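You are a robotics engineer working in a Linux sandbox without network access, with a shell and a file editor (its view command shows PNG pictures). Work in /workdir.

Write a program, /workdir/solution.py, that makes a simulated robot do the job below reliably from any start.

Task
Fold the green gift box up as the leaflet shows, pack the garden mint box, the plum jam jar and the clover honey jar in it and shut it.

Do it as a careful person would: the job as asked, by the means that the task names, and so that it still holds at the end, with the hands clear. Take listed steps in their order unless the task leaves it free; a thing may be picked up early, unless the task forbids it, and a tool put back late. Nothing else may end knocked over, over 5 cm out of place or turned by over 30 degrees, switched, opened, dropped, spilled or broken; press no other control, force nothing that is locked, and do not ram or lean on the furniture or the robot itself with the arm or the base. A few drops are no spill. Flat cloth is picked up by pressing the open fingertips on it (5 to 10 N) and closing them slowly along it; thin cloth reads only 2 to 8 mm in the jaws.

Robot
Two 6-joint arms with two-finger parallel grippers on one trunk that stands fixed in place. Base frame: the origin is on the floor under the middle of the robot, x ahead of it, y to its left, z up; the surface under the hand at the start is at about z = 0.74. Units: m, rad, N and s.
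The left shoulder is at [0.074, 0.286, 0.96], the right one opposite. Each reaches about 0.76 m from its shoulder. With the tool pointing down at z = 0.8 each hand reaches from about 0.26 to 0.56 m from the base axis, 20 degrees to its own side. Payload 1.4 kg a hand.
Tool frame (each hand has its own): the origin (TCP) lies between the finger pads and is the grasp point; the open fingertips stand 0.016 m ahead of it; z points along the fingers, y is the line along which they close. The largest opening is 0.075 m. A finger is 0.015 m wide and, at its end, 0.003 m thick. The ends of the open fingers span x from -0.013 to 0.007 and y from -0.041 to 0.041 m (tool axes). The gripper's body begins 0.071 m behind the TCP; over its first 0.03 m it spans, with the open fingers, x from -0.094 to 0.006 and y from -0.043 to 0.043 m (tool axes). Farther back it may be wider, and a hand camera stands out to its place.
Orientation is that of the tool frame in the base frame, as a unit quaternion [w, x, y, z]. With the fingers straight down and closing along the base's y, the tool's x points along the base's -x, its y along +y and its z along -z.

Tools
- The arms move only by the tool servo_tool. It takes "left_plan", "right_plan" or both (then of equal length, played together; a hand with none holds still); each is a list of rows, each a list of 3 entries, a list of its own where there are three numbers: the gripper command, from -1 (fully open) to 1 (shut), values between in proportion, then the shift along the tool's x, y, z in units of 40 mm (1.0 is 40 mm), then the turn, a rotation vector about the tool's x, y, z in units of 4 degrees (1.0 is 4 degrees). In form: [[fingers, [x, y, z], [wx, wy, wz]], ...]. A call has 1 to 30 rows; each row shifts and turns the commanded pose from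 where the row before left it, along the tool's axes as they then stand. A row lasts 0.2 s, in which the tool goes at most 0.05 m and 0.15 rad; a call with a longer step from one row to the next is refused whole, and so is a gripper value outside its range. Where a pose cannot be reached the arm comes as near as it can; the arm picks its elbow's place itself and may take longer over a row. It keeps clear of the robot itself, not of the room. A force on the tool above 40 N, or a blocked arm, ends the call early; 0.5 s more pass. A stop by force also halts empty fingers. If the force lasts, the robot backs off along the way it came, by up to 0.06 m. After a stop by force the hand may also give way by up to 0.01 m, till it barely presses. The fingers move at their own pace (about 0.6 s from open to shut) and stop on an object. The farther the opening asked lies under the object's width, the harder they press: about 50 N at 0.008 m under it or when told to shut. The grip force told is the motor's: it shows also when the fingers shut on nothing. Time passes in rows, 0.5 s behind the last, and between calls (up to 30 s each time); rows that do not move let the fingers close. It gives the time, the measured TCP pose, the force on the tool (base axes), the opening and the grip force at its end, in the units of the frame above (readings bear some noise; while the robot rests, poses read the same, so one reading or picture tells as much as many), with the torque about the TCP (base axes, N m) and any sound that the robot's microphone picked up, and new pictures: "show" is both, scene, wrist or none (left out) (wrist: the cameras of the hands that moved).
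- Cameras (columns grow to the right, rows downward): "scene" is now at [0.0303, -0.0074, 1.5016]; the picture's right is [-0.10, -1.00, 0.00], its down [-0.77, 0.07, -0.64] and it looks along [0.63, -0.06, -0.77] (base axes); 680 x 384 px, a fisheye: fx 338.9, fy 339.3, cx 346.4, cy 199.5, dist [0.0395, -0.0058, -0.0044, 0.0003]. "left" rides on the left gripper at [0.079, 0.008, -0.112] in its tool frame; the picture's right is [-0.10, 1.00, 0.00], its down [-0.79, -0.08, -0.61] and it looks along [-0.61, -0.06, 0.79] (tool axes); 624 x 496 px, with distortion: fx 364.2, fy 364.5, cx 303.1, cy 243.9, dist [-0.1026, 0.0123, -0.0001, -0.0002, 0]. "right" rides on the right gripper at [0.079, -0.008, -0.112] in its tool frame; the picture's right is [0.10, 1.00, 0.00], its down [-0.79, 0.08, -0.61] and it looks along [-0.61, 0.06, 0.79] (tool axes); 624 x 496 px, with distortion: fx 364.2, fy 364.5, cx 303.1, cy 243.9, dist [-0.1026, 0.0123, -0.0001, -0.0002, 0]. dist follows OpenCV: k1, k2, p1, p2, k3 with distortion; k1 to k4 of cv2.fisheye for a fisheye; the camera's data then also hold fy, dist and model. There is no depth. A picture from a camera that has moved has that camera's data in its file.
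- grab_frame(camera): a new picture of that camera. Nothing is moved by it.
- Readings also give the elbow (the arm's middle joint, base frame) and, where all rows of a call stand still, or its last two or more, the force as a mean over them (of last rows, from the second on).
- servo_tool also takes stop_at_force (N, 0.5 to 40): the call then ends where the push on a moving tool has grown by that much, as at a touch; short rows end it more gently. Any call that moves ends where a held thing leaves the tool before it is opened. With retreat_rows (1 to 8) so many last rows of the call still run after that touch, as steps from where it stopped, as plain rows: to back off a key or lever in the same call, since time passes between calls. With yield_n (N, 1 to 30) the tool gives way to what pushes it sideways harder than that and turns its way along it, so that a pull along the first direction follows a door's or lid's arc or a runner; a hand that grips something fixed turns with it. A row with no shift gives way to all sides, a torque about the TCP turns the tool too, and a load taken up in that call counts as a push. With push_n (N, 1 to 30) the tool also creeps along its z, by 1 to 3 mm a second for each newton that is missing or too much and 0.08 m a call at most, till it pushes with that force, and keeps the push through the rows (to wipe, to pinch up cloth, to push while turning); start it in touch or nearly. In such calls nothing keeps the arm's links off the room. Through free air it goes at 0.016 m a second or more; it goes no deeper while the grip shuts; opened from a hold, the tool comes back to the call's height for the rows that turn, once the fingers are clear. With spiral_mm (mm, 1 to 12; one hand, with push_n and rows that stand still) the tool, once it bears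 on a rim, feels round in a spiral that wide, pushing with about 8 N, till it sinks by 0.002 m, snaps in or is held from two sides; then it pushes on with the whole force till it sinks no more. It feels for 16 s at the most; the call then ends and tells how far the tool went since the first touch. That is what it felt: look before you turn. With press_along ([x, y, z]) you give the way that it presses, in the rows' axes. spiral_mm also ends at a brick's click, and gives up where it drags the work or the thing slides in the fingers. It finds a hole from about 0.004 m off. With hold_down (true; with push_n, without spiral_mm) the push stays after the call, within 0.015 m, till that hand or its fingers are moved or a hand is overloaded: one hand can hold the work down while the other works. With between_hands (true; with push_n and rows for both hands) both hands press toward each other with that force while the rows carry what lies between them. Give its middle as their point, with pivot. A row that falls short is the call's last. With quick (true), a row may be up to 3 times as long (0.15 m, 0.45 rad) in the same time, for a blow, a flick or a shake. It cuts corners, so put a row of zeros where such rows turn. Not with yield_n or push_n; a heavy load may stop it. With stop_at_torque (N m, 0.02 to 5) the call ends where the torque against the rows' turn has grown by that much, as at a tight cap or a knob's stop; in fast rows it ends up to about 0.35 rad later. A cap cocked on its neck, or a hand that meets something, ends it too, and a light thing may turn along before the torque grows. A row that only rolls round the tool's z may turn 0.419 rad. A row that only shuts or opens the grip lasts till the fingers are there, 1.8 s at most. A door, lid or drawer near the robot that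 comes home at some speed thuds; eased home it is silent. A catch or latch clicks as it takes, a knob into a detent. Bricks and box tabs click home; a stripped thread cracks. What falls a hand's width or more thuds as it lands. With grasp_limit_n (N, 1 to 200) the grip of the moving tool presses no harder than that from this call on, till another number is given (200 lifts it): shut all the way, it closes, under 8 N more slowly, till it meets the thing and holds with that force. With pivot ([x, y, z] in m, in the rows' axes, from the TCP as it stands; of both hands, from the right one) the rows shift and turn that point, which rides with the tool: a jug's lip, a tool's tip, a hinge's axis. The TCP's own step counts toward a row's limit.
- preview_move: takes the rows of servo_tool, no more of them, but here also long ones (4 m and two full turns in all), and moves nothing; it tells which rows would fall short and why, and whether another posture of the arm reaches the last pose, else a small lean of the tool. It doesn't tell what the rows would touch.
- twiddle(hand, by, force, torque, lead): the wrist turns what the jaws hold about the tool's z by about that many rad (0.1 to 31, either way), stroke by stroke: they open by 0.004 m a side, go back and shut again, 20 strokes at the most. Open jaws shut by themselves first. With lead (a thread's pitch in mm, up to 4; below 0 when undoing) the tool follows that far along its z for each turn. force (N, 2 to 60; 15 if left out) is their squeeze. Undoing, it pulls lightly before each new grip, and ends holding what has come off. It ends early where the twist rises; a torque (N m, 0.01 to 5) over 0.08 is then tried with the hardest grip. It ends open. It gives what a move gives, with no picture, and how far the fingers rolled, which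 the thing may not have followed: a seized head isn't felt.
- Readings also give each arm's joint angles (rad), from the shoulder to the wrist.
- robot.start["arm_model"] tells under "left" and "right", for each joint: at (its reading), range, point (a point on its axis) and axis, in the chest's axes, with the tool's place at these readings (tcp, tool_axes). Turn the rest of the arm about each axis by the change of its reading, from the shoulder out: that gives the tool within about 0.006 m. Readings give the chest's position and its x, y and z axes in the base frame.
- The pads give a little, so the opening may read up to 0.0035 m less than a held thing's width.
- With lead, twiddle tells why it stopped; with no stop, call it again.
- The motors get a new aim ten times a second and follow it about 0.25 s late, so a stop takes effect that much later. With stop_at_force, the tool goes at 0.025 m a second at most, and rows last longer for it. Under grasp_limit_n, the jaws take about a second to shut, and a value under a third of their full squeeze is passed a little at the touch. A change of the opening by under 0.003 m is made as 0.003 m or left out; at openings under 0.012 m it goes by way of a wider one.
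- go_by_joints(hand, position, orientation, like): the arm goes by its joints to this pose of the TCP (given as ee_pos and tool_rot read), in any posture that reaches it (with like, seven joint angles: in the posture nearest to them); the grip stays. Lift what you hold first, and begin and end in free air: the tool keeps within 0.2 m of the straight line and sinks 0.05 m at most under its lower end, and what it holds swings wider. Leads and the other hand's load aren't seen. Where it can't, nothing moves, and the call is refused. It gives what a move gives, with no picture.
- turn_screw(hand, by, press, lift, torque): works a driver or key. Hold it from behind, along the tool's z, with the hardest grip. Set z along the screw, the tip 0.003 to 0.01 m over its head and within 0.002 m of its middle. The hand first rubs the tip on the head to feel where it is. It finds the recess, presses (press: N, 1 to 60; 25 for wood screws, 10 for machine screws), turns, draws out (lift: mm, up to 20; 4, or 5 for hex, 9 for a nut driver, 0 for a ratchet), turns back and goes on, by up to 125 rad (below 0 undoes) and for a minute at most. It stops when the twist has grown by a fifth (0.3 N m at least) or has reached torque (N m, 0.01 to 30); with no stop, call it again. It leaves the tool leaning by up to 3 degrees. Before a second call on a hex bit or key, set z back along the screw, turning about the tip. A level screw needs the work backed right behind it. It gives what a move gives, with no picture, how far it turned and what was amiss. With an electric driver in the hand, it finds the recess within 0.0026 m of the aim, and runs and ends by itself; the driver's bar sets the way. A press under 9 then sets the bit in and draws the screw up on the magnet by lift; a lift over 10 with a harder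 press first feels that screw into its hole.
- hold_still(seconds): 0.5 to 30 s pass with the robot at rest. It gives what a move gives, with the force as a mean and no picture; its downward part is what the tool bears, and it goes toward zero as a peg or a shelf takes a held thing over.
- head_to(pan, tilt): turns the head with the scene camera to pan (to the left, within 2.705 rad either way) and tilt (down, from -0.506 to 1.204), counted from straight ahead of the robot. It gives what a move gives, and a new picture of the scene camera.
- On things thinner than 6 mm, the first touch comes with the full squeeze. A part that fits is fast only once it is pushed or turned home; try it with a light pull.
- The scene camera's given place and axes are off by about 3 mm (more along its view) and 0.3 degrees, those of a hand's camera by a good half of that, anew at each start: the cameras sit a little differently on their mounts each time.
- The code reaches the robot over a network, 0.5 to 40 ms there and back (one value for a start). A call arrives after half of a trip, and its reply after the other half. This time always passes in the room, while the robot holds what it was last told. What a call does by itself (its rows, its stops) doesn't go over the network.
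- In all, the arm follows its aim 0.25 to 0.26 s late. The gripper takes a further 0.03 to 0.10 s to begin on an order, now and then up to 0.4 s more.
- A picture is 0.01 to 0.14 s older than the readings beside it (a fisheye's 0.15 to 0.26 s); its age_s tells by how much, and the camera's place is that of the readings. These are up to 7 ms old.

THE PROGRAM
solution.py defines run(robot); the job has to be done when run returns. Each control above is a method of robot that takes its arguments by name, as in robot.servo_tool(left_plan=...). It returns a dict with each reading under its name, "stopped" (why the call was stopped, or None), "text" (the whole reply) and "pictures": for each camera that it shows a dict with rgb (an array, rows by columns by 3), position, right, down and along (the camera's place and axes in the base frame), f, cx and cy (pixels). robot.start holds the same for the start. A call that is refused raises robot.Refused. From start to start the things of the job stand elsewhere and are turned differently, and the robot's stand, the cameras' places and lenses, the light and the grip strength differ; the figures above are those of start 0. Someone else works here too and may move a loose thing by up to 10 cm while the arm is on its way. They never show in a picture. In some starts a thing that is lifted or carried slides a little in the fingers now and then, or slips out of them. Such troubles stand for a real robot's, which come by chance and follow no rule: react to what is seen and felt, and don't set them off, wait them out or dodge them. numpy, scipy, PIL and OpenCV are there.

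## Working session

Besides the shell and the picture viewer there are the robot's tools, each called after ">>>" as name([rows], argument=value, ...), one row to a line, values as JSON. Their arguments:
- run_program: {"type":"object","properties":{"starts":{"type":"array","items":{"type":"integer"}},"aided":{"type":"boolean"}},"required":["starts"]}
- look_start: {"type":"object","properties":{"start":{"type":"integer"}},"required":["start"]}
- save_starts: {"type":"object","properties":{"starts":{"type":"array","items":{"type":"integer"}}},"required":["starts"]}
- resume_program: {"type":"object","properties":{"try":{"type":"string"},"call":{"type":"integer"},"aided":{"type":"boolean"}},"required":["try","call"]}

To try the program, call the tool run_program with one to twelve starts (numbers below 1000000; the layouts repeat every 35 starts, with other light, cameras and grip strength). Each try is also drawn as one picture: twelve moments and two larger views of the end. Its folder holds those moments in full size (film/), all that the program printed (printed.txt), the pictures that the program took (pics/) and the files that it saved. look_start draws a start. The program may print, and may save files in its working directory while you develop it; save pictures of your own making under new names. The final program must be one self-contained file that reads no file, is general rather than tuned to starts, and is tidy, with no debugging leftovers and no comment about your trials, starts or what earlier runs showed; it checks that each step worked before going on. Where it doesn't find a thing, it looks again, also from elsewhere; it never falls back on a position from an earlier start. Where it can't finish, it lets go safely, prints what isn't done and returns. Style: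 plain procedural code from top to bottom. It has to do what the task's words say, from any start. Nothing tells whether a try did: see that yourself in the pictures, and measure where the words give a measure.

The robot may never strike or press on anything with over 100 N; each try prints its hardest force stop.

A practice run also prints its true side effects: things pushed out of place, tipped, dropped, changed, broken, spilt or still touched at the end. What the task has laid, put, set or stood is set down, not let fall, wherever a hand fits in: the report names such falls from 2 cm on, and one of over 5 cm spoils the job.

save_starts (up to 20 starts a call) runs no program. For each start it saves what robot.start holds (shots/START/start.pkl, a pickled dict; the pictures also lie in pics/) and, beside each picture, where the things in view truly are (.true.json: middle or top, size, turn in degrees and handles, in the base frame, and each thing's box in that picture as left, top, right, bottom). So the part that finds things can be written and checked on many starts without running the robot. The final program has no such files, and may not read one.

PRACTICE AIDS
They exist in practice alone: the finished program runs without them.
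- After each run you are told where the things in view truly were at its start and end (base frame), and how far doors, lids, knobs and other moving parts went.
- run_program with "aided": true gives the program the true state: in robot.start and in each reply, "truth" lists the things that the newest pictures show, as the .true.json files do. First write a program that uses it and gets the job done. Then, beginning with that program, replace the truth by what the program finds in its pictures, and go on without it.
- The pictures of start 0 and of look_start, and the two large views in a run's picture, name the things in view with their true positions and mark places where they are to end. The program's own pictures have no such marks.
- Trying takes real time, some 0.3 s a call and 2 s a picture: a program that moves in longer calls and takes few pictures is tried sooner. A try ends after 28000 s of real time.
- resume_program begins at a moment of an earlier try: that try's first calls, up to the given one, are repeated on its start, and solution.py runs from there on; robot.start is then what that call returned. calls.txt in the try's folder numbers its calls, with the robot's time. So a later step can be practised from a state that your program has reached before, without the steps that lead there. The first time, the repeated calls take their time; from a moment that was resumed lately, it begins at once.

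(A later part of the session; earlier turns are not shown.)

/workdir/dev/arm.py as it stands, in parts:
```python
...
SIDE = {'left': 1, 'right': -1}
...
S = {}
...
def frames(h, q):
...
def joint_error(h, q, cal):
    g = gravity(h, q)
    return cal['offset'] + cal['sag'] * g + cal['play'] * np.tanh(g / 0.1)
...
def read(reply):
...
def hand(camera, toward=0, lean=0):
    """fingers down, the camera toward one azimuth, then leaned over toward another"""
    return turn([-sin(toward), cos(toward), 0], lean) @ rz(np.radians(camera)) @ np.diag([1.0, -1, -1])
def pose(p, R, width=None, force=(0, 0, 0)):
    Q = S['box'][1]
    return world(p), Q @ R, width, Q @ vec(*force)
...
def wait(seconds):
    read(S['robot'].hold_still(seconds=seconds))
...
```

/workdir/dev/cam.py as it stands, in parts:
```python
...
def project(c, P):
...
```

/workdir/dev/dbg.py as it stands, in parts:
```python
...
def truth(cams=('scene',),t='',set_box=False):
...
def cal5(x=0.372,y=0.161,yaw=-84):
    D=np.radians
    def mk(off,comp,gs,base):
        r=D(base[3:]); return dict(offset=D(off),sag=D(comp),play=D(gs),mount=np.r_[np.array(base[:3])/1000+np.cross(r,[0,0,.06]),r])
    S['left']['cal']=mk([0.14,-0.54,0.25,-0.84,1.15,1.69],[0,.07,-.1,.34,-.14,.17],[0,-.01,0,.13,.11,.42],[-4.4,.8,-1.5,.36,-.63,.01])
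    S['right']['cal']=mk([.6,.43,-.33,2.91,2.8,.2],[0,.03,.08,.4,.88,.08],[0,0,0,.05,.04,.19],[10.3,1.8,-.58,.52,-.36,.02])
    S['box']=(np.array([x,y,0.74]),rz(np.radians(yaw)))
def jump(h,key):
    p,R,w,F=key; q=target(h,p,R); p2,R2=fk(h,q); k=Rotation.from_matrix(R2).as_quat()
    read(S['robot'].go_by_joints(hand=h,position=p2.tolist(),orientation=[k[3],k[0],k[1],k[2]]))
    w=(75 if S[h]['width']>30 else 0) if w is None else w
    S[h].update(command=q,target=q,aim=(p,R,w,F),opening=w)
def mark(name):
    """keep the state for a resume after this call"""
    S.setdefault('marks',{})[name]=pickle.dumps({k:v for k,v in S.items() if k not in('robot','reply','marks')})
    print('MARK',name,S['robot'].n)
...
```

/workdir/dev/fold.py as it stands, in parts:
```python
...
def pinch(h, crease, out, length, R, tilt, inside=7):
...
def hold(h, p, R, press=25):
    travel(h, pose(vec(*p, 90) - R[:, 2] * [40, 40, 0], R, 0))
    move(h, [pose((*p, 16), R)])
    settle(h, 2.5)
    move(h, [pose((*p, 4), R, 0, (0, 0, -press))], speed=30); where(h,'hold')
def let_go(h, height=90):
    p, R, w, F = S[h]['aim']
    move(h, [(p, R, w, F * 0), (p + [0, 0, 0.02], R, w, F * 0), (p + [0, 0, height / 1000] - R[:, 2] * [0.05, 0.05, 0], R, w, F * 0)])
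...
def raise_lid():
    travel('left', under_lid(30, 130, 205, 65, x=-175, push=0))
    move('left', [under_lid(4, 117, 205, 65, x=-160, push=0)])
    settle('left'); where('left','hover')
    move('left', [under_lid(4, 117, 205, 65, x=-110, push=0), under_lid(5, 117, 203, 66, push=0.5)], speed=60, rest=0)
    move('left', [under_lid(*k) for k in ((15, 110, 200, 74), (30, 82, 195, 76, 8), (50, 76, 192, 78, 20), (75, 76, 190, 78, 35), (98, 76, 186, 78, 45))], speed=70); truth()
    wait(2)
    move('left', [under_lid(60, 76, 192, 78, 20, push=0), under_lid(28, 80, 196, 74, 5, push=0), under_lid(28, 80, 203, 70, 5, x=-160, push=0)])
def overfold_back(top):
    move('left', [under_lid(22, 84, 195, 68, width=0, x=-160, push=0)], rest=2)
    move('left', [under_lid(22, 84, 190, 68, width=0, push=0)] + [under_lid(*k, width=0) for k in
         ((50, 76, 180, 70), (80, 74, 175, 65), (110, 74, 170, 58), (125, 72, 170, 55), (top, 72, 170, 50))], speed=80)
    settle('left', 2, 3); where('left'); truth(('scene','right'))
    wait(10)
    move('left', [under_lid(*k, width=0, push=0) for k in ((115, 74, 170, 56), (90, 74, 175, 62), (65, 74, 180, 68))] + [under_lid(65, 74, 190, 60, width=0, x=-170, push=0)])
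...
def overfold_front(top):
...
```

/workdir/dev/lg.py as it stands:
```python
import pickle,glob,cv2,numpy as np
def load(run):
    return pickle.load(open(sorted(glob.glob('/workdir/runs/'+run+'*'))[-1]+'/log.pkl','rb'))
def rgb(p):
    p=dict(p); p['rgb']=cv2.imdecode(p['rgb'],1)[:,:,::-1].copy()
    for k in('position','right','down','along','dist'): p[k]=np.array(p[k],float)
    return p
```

View /workdir/start0/pics/000_scene.png

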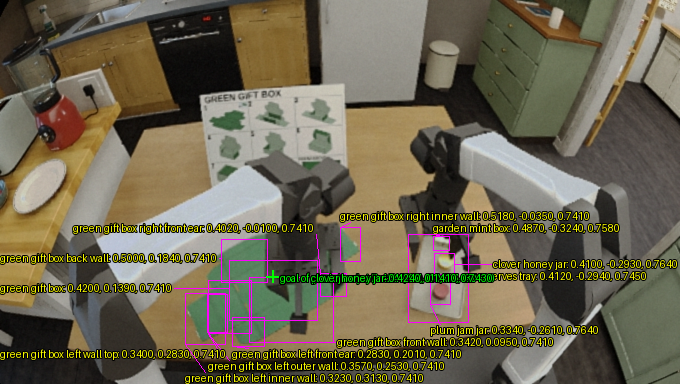

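```bash
cd /workdir/dev && ./pr 024 && ./pr 025 && cat out.txt | head -50; ls /workdir/runs/025*
```

```text
== /workdir/runs/024_start5
 T #1 ([0.368, 0.16, 0.741], -82.0, 0) B=61 lid=5 llw=14 row=1
up85 l [-61.3 60. 113.7] aim [-59. 51. 110.] F [-2. 5. 1.] w 75.0 0.1
 T #3 ([0.368, 0.16, 0.741], -82.0, 0) B=78 lid=1 llw=10 row=1
up98 l [-63.2 40.7 112.2] aim [-59. 29. 108.] F [-4. 5. 1.] w 75.0 0.0
 T #5 ([0.368, 0.16, 0.741], -82.0, 0) B=88 lid=-2 llw=7 row=1
 T #8 ([0.368, 0.16, 0.741], -82.0, 0) B=42 llw=14 row=1
MARK c 8
in l [-72.1 143.7 31.3] aim [-69. 144. 32.] F [-3. 3. -2.] w 0.0 37.2
 T #12 ([0.37, 0.16, 0.741], -83.0, 0) B=41 llw=20
up50 l [-69.6 113.4 56.5] aim [-68. 116. 59.] F [0. -3. 0.] w 0.0 37.6
 T #14 ([0.371, 0.16, 0.741], -84.0, 0) B=57 llw=26
up80 l [-72.4 87.7 73.5] aim [-67. 80. 74.] F [-4. 6. -2.] w 0.0 38.1
 T #16 ([0.371, 0.16, 0.745], -84.0, 2) B=78 lid=-5 llw=15 rfe=2 row=2
up110 l [-66. 49.5 64.6] aim [-67. 42. 72.] F [-4. 6. -0.] w 0.0 37.8
 T #18 ([0.369, 0.161, 0.741], -82.0, 0) B=107 lid=1 llw=13 rbe=-1 rfe=1 row=1 rwt=1
up125 l [-67.2 19. 59.3] aim [-67. 25. 63.] F [-1. 4. 1.] w 0.0 37.7
 T #20 ([0.368, 0.161, 0.741], -82.0, 0) B=131 lid=1 llw=13 rbe=-1 rfe=1 rlw=-3 row=1 rwt=1
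up139 l [-68.2 13.7 54.2] aim [-67. 11. 51.] F [-2. 6. 4.] w 0.0 38.2
 T #22 ([0.368, 0.161, 0.741], -82.0, 0) B=136 lbe=-2 lid=1 llw=13 rbe=-3 rfe=1 rlw=-12 rwt=1
 l [-67.6 11.1 52.7] aim [-67. 11. 51.] F [-3. 3. 6.] w 0.0 37.5
 T #25 ([0.368, 0.161, 0.741], -82.0, 0) B=138 lbe=-5 llw=13 rbe=-5 rfe=1 rlw=-15 rwt=1
MARK d 25
 T #28 ([0.368, 0.161, 0.741], -82.0, 0) B=80 lbe=-1 llw=13 rbe=-1 rfe=1 rlw=-6 rwt=1
 T #32 ([0.368, 0.161, 0.741], -82.0, 0) lbe=-1 llw=13 rbe=-1 rfe=1 rlw=-6 rwt=1
MARK e 32
== /workdir/runs/025_start5
 T #1 ([0.368, 0.161, 0.741], -82.0, 0) lbe=-1 llw=13 rbe=-1 rfe=1 rlw=-6 rwt=1
hold r [66.8 5.6 -6.5] aim [58. 15. 4.] F [3. -1. 29.] w 0.0 41.3
hover l [-34.2 -91.9 16.2] aim [-34. -92. 17.] F [0. -0. -2.] w 70.0 0.1
down l [-37.7 -99.8 4.7] aim [-34. -92. 7.] F [-4. -0. 16.] w 70.0 0.1
push l [-40.8 -79. 7.2] aim [-34. -87. 7.] F [-1. -8. 2.] w 70.8 3.9
 T #12 ([0.372, 0.162, 0.741], -83.0, 0) B=79 rbe=-1 rfe=1 rlw=-6 rwt=1
up15 l [-27. -21.2 43.8] aim [-34. -85. 20.] F [1. 0. -1.] w 70.0 0.1
 T #15 ([0.375, 0.163, 0.741], -85.0, 0) B=78 F=1 lbe=-1 rbe=-1 rfe=1 rlw=-6 rwt=1
up45 l [-34.2 -35.5 59.3] aim [-34. -72. 48.] F [0. -1. -1.] w 64.0 0.0
 T #18 ([0.375, 0.163, 0.741], -85.0, 0) B=78 F=1 lbe=-1 llw=13 rbe=-1 rfe=1 rlw=-6 rwt=1
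up90 l [-36. -7.6 62.1] aim [-34. -38. 55.] F [0. -2. 0.] w 44.2 0.0
 T #21 ([0.375, 0.163, 0.741], -85.0, 0) B=78 F=1 lbe=-1 llw=13 rbe=-1 rfe=1 rlw=-6 rwt=1
up146 l [-43.3 11.7 28.3] aim [-34. 2. 34.] F [-0. -2. 0.] w 40.2 0.0
 T #24 ([0.376, 0.164, 0.741], -85.0, 0) B=78 F=1 lbe=-1 llw=13 rbe=-1 rfe=1 rwt=1
 l [-42.9 1.9 30.7] aim [-34. 2. 34.] F [-0. 2. -2.] w 40.2 0.0
 T #28 ([0.376, 0.164, 0.741], -85.0, 0) B=78 F=1 lbe=-1 rbe=-1 rfe=1 rwt=1
MARK d 28
 T #32 ([0.376, 0.164, 0.741], -85.0, 0) B=78 F=1 lbe=-1 llw=13 rbe=-1 rfe=1 rlw=-6 rwt=1
MARK e 32
hover r [200.1  -0.2  13.3] aim [200.  -0.  13.] F [1. 0. 0.] w 71.3 0.0
press r [200.1  -0.2   2.3] aim [200.  -0.   2.] F [1. 0. 0.] w 71.3 0.0
squeeze r [196.7  -0.2   2.5] aim [196.  -0.   3.] F [1. 0. 0.] w 65.0 0.0
UNREACHABLE right [189.  -0.  25.] [0.87 1.45 0.41 1.63 0.56 0.84]
UNREACHABLE right [188.  -0.  26.] [0.88 1.54 0.24 1.75 0.58 0.86]
UNREACHABLE right [187.   0.  27.] [0.89 1.56 0.24 1.79 0.61 0.89]
UNREACHABLE right [186.   0.  28.] [0.9  1.57 0.24 1.83 0.63 0.92]
UNREACHABLE right [185.   0.  29.] [0.91 1.59 0.24 1.87 0.65 0.96]
tilt r [208.2 -22.2  29.5] aim [185.   0.  29.] F [1. 0. 0.] w 65.0 0.0
UNREACHABLE right [185.   0.  29.] [0.91 1.58 0.24 1.87 0.65 0.96]
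UNREACHABLE right [187.   0.  28.] [0.9  1.56 0.24 1.81 0.62 0.91]
UNREACHABLE right [189.  -0.  26.] [0.88 1.54 0.24 1.74 0.58 0.86]
  T rel #12 None 
hover l [-34.9 -91.2  12. ] aim [-35. -91.  12.] F [1. 0. 0.] w 74.6 0.1
press l [-34.9 -91.2   1. ] aim [-35. -91.   1.] F [1. 0. 0.] w 74.6 0.1
squeeze l [-34.9 -87.6   1.2] aim [-35. -88.   1.] F [1. 0. 0.] w 65.0 0.1
tilt l [-35.  -75.8  27.3] aim [-35. -76.  27.] F [1. 0. 0.] w 65.0 0.1
  T rel #22 None 
hover l [-199.8    0.1   12.1] aim [-200.   -0.   12.] F [1. 0. 0.] w 71.3 0.1
press l [-199.8    0.1    1.1] aim [-200.   -0.    1.] F [1. 0. 0.] w 71.3 0.1
squeeze l [-196.3    0.1    1.3] aim [-196.    0.    1.] F [1. 0. 0.] w 65.0 0.1
tilt l [-185.2    0.    28.1] aim [-185.    0.   28.] F [1. 0. 0.] w 65.0 0.1
  T rel #31 None 
hover l [-114.8  186.    14.1] aim [-115.  186.   14.] F [1. 0. 0.] w 65.4 0.1
press l [-114.8  186.     3.1] aim [-115.  186.    3.] F [1. 0. 0.] w 65.4 0.1
squeeze l [-111.3  186.     3.3] aim [-111.  186.    3.] F [1. 0. 0.] w 65.0 0.1
tilt l [-103.6  186.    27.8] aim [-104.  186.   28.] F [1. 0. 0.] w 65.0 0.1
  T rel #40 None 
MARK p 40
hold r [ 75.1 -25.1   3.9] aim [ 75. -25.   4.] F [1. 0. 0.] w 0 0.0
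hover l [-148.6  188.9   42.2] aim [-149.  189.   42.] F [1. 0. 0.] w 75.0 0.1
  T  #48 None 
  T  #51 None 
 l [-66.8   4.3  38.8] aim [-67.   4.  39.] F [1. 0. 0.] w 0 0.1
  T  #55 None 
  T  #59 None 
MARK b 59
hold r [58.2 14.9  3.9] aim [58. 15.  4.] F [1. 0. 0.] w 0 0.0
hands close 23 at call 65
down l [-33.9 -90.1  10.5] aim [-34. -90.  10.] F [1. 0. 0.] w 75.0 0.1
hands close 16 at call 66
push l [-33.9 -81.5  11.9] aim [-34. -81.  12.] F [1. 0. 0.] w 75.0 0.1
  T  #68 None 
hands close 12 at call 69
60 l [-33.9 -54.1  47.5] aim [-34. -54.  47.] F [1. 0. 0.] w 75.0 0.1
  T  #71 None 
hands close 5 at call 72
 l [-33.9   4.3  33.8] aim [-34.   4.  34.] F [1. 0. 0.] w 40.0 0.1
  T  #74 None 
  T  #78 None 
calls.txt
film
film.png
log.pkl
marks.pkl
out.txt
pics
printed.txt
solution.py
```

```bash
cd /workdir/dev && cat > e16.py <<'EOF'
def main(robot):
    cal5()
    jump('right',pose((280,-60,160),hand(-60,-30,20),0)); jump('left',pose((-40,-70,120),hand(-90),75)); wait(.5)
    pinch('left',(168.2,0),0,60.3,hand(-90,-90,0),50,4); truth(t='rel',set_box=True)
    pinch('left',(-35,-59),-90,62.6,hand(180),48,5); truth(t='rel',set_box=True)
    pinch('left',(-168.2,0),180,60.3,hand(-90),50,4); truth(t='rel',set_box=True)
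    pinch('left',(-87.1,186),180,53.4,hand(-90,-90,15),46,5); truth(t='rel',set_box=True)
    mark('p')
    hold('right',(75,-25),hand(-120,-30,50))
    raise_lid(); truth(set_box=True)
    overfold_back(150); let_go('right'); truth(set_box=True)
    mark('b')
    hold('right',(64,15),hand(-12,-12,36))
    overfold_front(148); truth(('scene','left'),set_box=True)
    mark('f')
EOF
./mk e16.py
```

```text
sim time 120 near body []
```

>>> resume_program(try="011_start5", call=10, aided=true)

```text
start 5: the program ran to its end; ended at 174 s after 94 calls; force stops 0; side effects: gift box is still touched; picture: runs/026_start5/film.png
truly, at the start (base frame, m): green gift box middle [0.359, 0.138, 0.741], turned -82.0 degrees; garden mint box middle [0.359, -0.195, 0.758], turned 62.0 degrees; green gift box inside top [0.363, 0.138, 0.743], turned -82.0 degrees; plum jam jar middle [0.505, -0.274, 0.764], turned 62.0 degrees; clover honey jar middle [0.432, -0.234, 0.764], turned 62.0 degrees; green gift box front wall middle [0.27, 0.125, 0.741], turned to 0.0 degrees (shut 90.0, open 0.0); green gift box right front ear middle [0.288, 0.005, 0.741], turned to -0.0 degrees (shut 90.0, open 0.0); green gift box right outer wall middle [0.378, 0.009, 0.741], turned to -0.0 degrees (shut 90.0, open 0.0); green gift box right wall top middle [0.383, -0.026, 0.741], turned to 0.0 degrees (shut 90.0, open 0.0); green gift box back wall middle [0.449, 0.151, 0.741], turned to -0.0 degrees (shut 90.0, open 0.0); preserves tray middle [0.43, -0.233, 0.745], turned 62.0 degrees; green gift box right back ear middle [0.465, 0.03, 0.741], turned to 0.0 degrees (shut 90.0, open 0.0); green gift box right inner wall middle [0.388, -0.06, 0.741], turned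 to 0.0 degrees (shut 90.0, open 0.0); green gift box left front ear middle [0.253, 0.245, 0.741], turned to -0.0 degrees (shut 90.0, open 0.0); green gift box left outer wall middle [0.34, 0.266, 0.741], turned to -0.0 degrees (shut 90.0, open 0.0); green gift box left back ear middle [0.43, 0.27, 0.741], turned to 0.0 degrees (shut 90.0, open 0.0)
truly, at the end (base frame, m): green gift box middle [0.387, 0.182, 0.741], turned -87.0 degrees; garden mint box middle [0.359, -0.195, 0.758], turned 62.0 degrees; green gift box inside top [0.391, 0.183, 0.743], turned -87.0 degrees; clover honey jar middle [0.432, -0.234, 0.764], turned 62.0 degrees; green gift box right outer wall middle [0.393, 0.053, 0.742], turned to 0.0 degrees (shut 90.0, open 0.0); green gift box right back ear middle [0.467, 0.068, 0.77], turned to -28.3 degrees (shut 90.0, open 0.0); green gift box right wall top middle [0.395, 0.018, 0.742], turned to 0.1 degrees (shut 90.0, open 0.0); green gift box right front ear middle [0.306, 0.057, 0.754], turned to 0.7 degrees (shut 90.0, open 0.0); green gift box front wall middle [0.3, 0.178, 0.754], turned to 23.4 degrees (shut 90.0, open 0.0); green gift box back wall middle [0.45, 0.185, 0.773], turned to 83.6 degrees (shut 90.0, open 0.0); green gift box right inner wall middle [0.396, -0.014, 0.753], turned to 21.6 degrees (shut 90.0, open 0.0); green gift box right lid wing middle [0.473, 0.077, 0.861], turned to -19.8 degrees (shut 90.0, open 0.0); green gift box left front ear middle [0.295, 0.299, 0.753], turned to 0.0 degrees (shut 90.0, open 0.0); green gift box lid middle [0.46, 0.186, 0.861], turned to 0.1 degrees (shut 90.0, open 0.0); green gift box left lid wing middle [0.446, 0.294, 0.863], turned to 21.0 degrees (shut 90.0, open 0.0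); green gift box left outer wall middle [0.381, 0.312, 0.742], turned to 0.1 degrees (shut 90.0, open 0.0)
truly, parts that move: green gift box front wall turns from 90 (shut) to 0 (open) degrees: 0 at the start, 0 to 50.6 on the way, 23.4 at the end; green gift box right front ear turns from 90 (shut) to 0 (open) degrees: -0 at the start, -0 to 0.7 on the way, 0.7 at the end; green gift box right outer wall turns from 90 (shut) to 0 (open) degrees: -0 at the start, -0.1 to 0.8 on the way, 0 at the end; green gift box right wall top turns from 90 (shut) to 0 (open) degrees: 0 at the start, -0.5 to 0.7 on the way, 0.1 at the end; green gift box back wall turns from 90 (shut) to 0 (open) degrees: -0 at the start, -0 to 154 on the way, 83.6 at the end; green gift box right back ear turns from 90 (shut) to 0 (open) degrees: 0 at the start, -55.2 to 0 on the way, -28.3 at the end; green gift box right inner wall turns from 90 (shut) to 0 (open) degrees: 0 at the start, 0 to 53 on the way, 21.6 at the end; green gift box left front ear turns from 90 (shut) to 0 (open) degrees: -0 at the start, -0 to -0 on the way, 0 at the end
```

```bash
cd /workdir/dev && ./pr 026; ls /workdir/runs/026*/pics; CROP=130,70,330 python3 sh.py 026 scene,left,right 4 0.5
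```

```text
== /workdir/runs/026_start5
hover l [202. -0. 16.4] aim [200. 0. 12.] F [1. 1. -0.] w 71.0 0.0
press l [199.6 0.7 -0.8] aim [200. 0. 1.] F [-2. 0. 17.] w 70.8 0.1
squeeze l [196.7 2.1 0.6] aim [196. -0. 1.] F [4. 2. 14.] w 61.4 10.4
tilt l [183.5 1.7 22.1] aim [184. -0. 27.] F [-0. -1. 20.] w 57.6 5.9
 T rel #15 ([0.372, 0.162, 0.742], -85.0, 0) riw=22
hover l [-35.5 -92.1 12.2] aim [-35. -91. 12.] F [0. 1. 1.] w 75.0 0.1
press l [-37.5 -96.5 0.6] aim [-35. -91. 1.] F [-0. 3. 22.] w 74.8 0.1
squeeze l [-36.5 -94.2 1.2] aim [-35. -90. 1.] F [-1. -2. 14.] w 62.4 10.7
tilt l [-36.5 -80.6 26.4] aim [-35. -80. 26.] F [1. -2. 14.] w 58.4 5.5
 T rel #24 ([0.37, 0.162, 0.742], -84.0, 0) F=21 riw=22 row=1
hover l [-200.3 4.3 12.6] aim [-200. -0. 12.] F [0. -2. 1.] w 71.0 0.0
press l [-200.9 0.7 1.8] aim [-200. -0. 1.] F [2. 1. 18.] w 70.8 0.1
squeeze l [-199.6 0.4 2.1] aim [-197. -0. 1.] F [-2. 2. 15.] w 61.8 12.1
tilt l [-186.7 -1. 25.7] aim [-185. 0. 27.] F [-3. 2. 16.] w 57.4 5.7
 T rel #36 ([0.37, 0.161, 0.742], -84.0, 0) F=21 liw=22 riw=22
hover l [-113.6 183.8 13.8] aim [-115. 186. 14.] F [0. 3. -1.] w 65.0 0.3
press l [-116.6 179.2 1.9] aim [-115. 186. 3.] F [1. -2. 22.] w 64.8 0.1
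squeeze l [-116. 179.4 2.3] aim [-112. 186. 3.] F [-2. -2. 17.] w 57.0 8.8
tilt l [-105.6 179.7 20.8] aim [-103. 186. 25.] F [-3. -2. 19.] w 49.8 5.9
 T rel #48 ([0.37, 0.161, 0.742], -84.0, 0) liw=22 llw=16 riw=22
MARK p 48
hold r [80.1 -32.5 -7.5] aim [75. -25. 4.] F [8. -5. 26.] w 0.0 41.4
hover l [-148. 188.8 41.9] aim [-149. 189. 42.] F [-0. 0. -1.] w 74.8 0.1
 T #59 ([0.37, 0.166, 0.742], -83.0, 0) B=83 F=21 lid=-2 llw=19 riw=22
 T #62 ([0.37, 0.166, 0.741], -83.0, 0) B=38 F=21 liw=22 llw=22 riw=22
 l [-66.3 4.7 40.7] aim [-67. 4. 39.] F [-3. 3. 13.] w 0.0 41.3
 T #69 ([0.37, 0.167, 0.741], -83.0, 0) B=147 F=21 lbe=-28 llw=22 rbe=-28 rfe=1 riw=22 rlw=-30
 T #73 ([0.37, 0.167, 0.741], -83.0, 0) F=21 lbe=-28 liw=22 llw=22 rbe=-28 rfe=1 riw=22 rlw=-20
MARK b 73
hold r [72.7 6. -8.] aim [64. 15. 4.] F [4. -3. 29.] w 0.0 41.5
down l [-34.1 -93.6 9.6] aim [-34. -90. 10.] F [-1. -0. 2.] w 75.0 0.1
push l [-32.3 -76.4 15.1] aim [-34. -81. 12.] F [1. -5. 1.] w 75.0 0.0
 T #82 ([0.373, 0.177, 0.741], -80.0, 0) B=90 F=21 lbe=-28 llw=21 rbe=-28 rfe=1 riw=22 rlw=-20
60 l [-36.9 -52. 46.9] aim [-34. -54. 47.] F [-1. -4. -2.] w 75.0 0.2
 T #85 ([0.378, 0.179, 0.741], -82.0, 0) B=89 F=50 llw=21 rfe=1 riw=22 rlw=-20
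 l [-34.3 4.6 33.2] aim [-34. 4. 34.] F [1. 2. -1.] w 39.4 0.1
 T #90 ([0.387, 0.182, 0.741], -87.0, 0) B=84 F=23 llw=21 rbe=-28 rfe=1 riw=22 rlw=-20
 T #94 ([0.387, 0.182, 0.741], -87.0, 0) B=84 F=23 llw=21 rbe=-28 rfe=1 riw=22 rlw=-20
MARK f 94
014_scene.json
014_scene.png
033_scene.json
033_scene.png
045_scene.json
045_scene.png
060_scene.json
060_scene.png
074_scene.json
074_scene.png
088_scene.json
088_scene.png
091_scene.json
091_scene.png
098_scene.json
098_scene.png
099_right.json
099_right.png
104_scene.json
104_scene.png
113_scene.json
113_scene.png
114_left.json
114_left.png
116_scene.json
116_scene.png
117_left.json
117_left.png
121_scene.json
121_scene.png
122_right.json
122_right.png
126_scene.json
126_scene.png
127_left.json
127_left.png
```

View /workdir/dev/t.jpg

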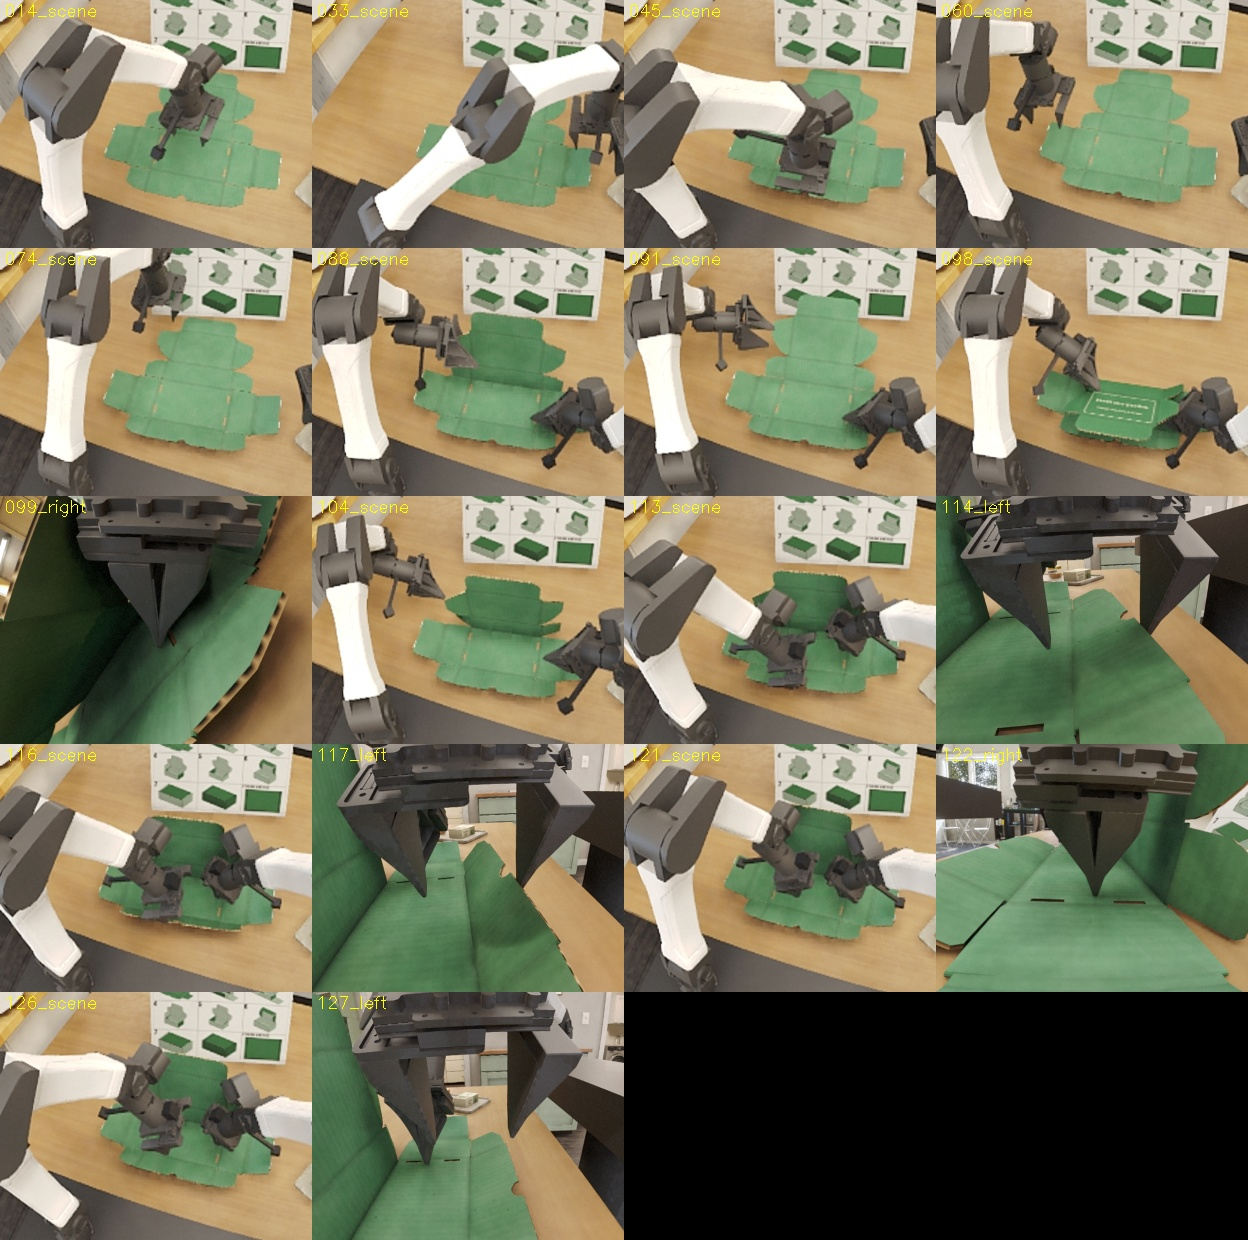

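```bash
cd /workdir/dev && CROP=190,100,230 python3 sh.py 026 scene 2 1 104,113,116,121; ls /workdir/runs/026*/film
```

```text
00_11s.png
01_22s.png
02_34s.png
03_52s.png
04_62s.png
05_78s.png
06_99s.png
07_111s.png
08_125s.png
09_151s.png
10_161s.png
11_174s.png
```

View /workdir/dev/t.jpg

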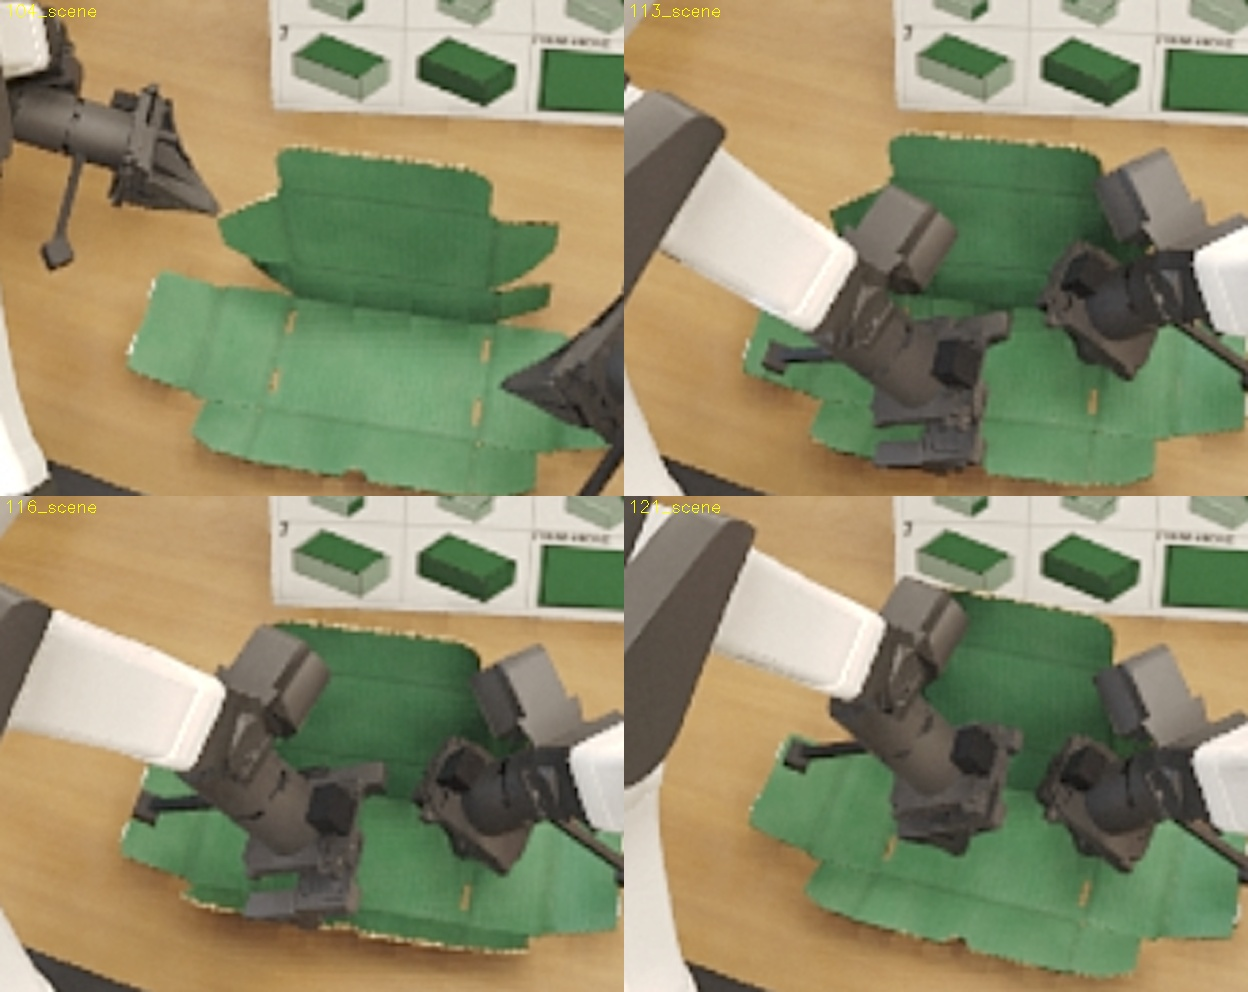

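View /workdir/runs/026_start5/film.png

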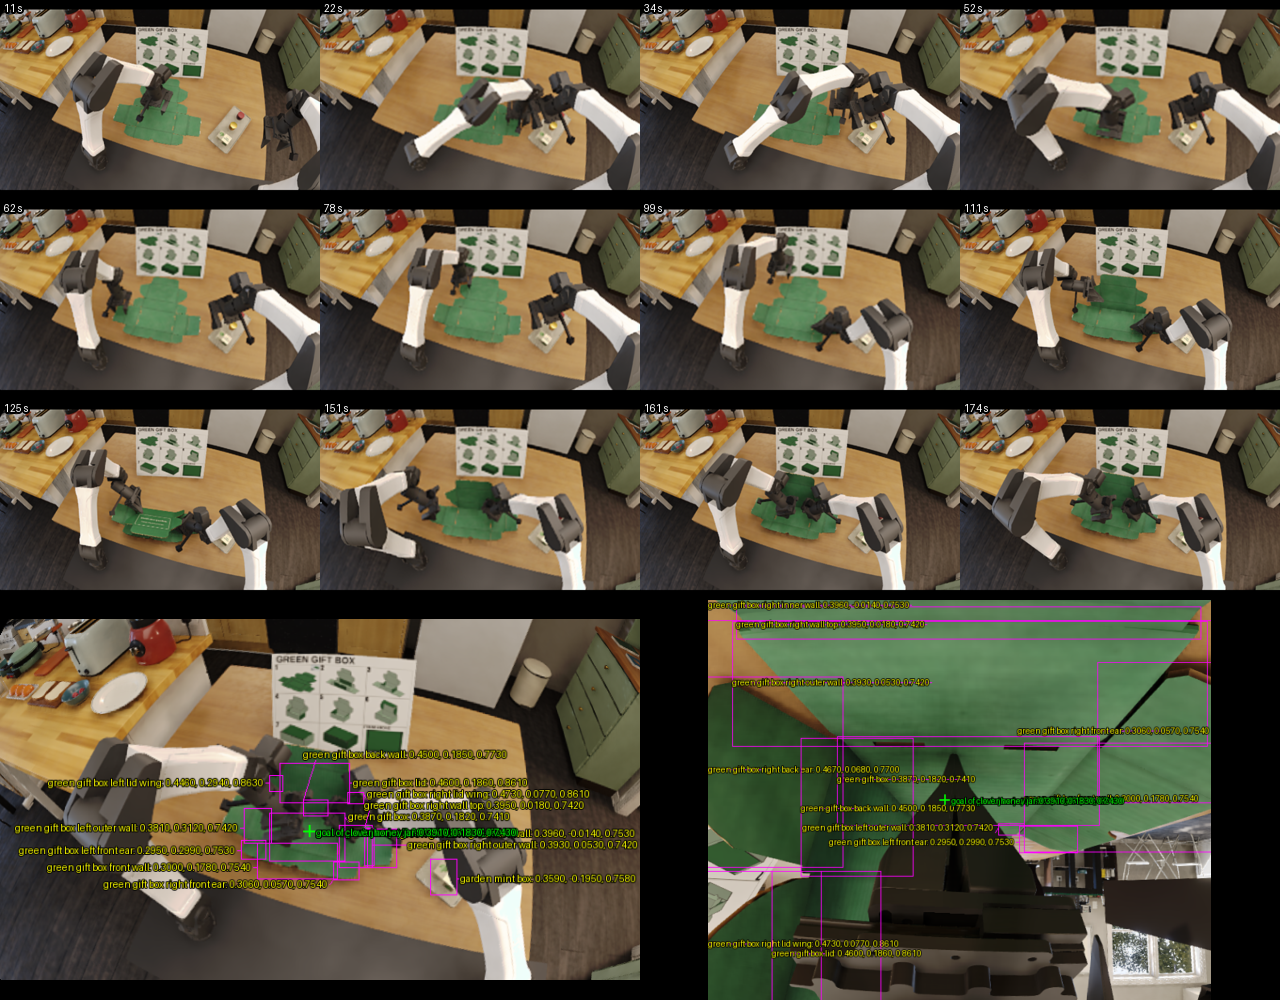

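```bash
cd /workdir/dev
cat > g3.py <<'EOF'
from geo import *
import lg,cam
L=lg.load('026')
ims=[]
for n,name,kw,d in L:
    if 'left_joint angles' in d: read(d)
    if name=='grab_frame' and kw['camera']=='scene' and n in(15,62,73,81,89,47):
        c=lg.rgb(d['pictures']['scene']); im=cv2.resize(c['rgb'][:,:,::-1],None,fx=2.5,fy=2.5,interpolation=cv2.INTER_CUBIC)
        for h in SIDE:
            q=S[h]['q']+joint_error(h,S[h]['q'],S[h]['cal']); J,A,R=frames(h,q); J=J+S[h]['cal']['mount'][:3]
            for P,col in(([J[2],J[3],J[4]],(0,0,255)),([J[4]-A[4]*t for t in(.03,.06,.09)],(0,255,255))):
                for u in cam.project(c,np.array(P)): cv2.circle(im,tuple(int(v) for v in u*2.5+.75),3,col,-1)
        ims.append(im[150:750,450:1250])
        print(n)
cv2.imwrite('t.jpg',np.vstack([np.hstack(ims[-4:-2]),np.hstack(ims[-2:])]))
EOF
python3 g3.py
```

```text
15
62
73
81
89
```

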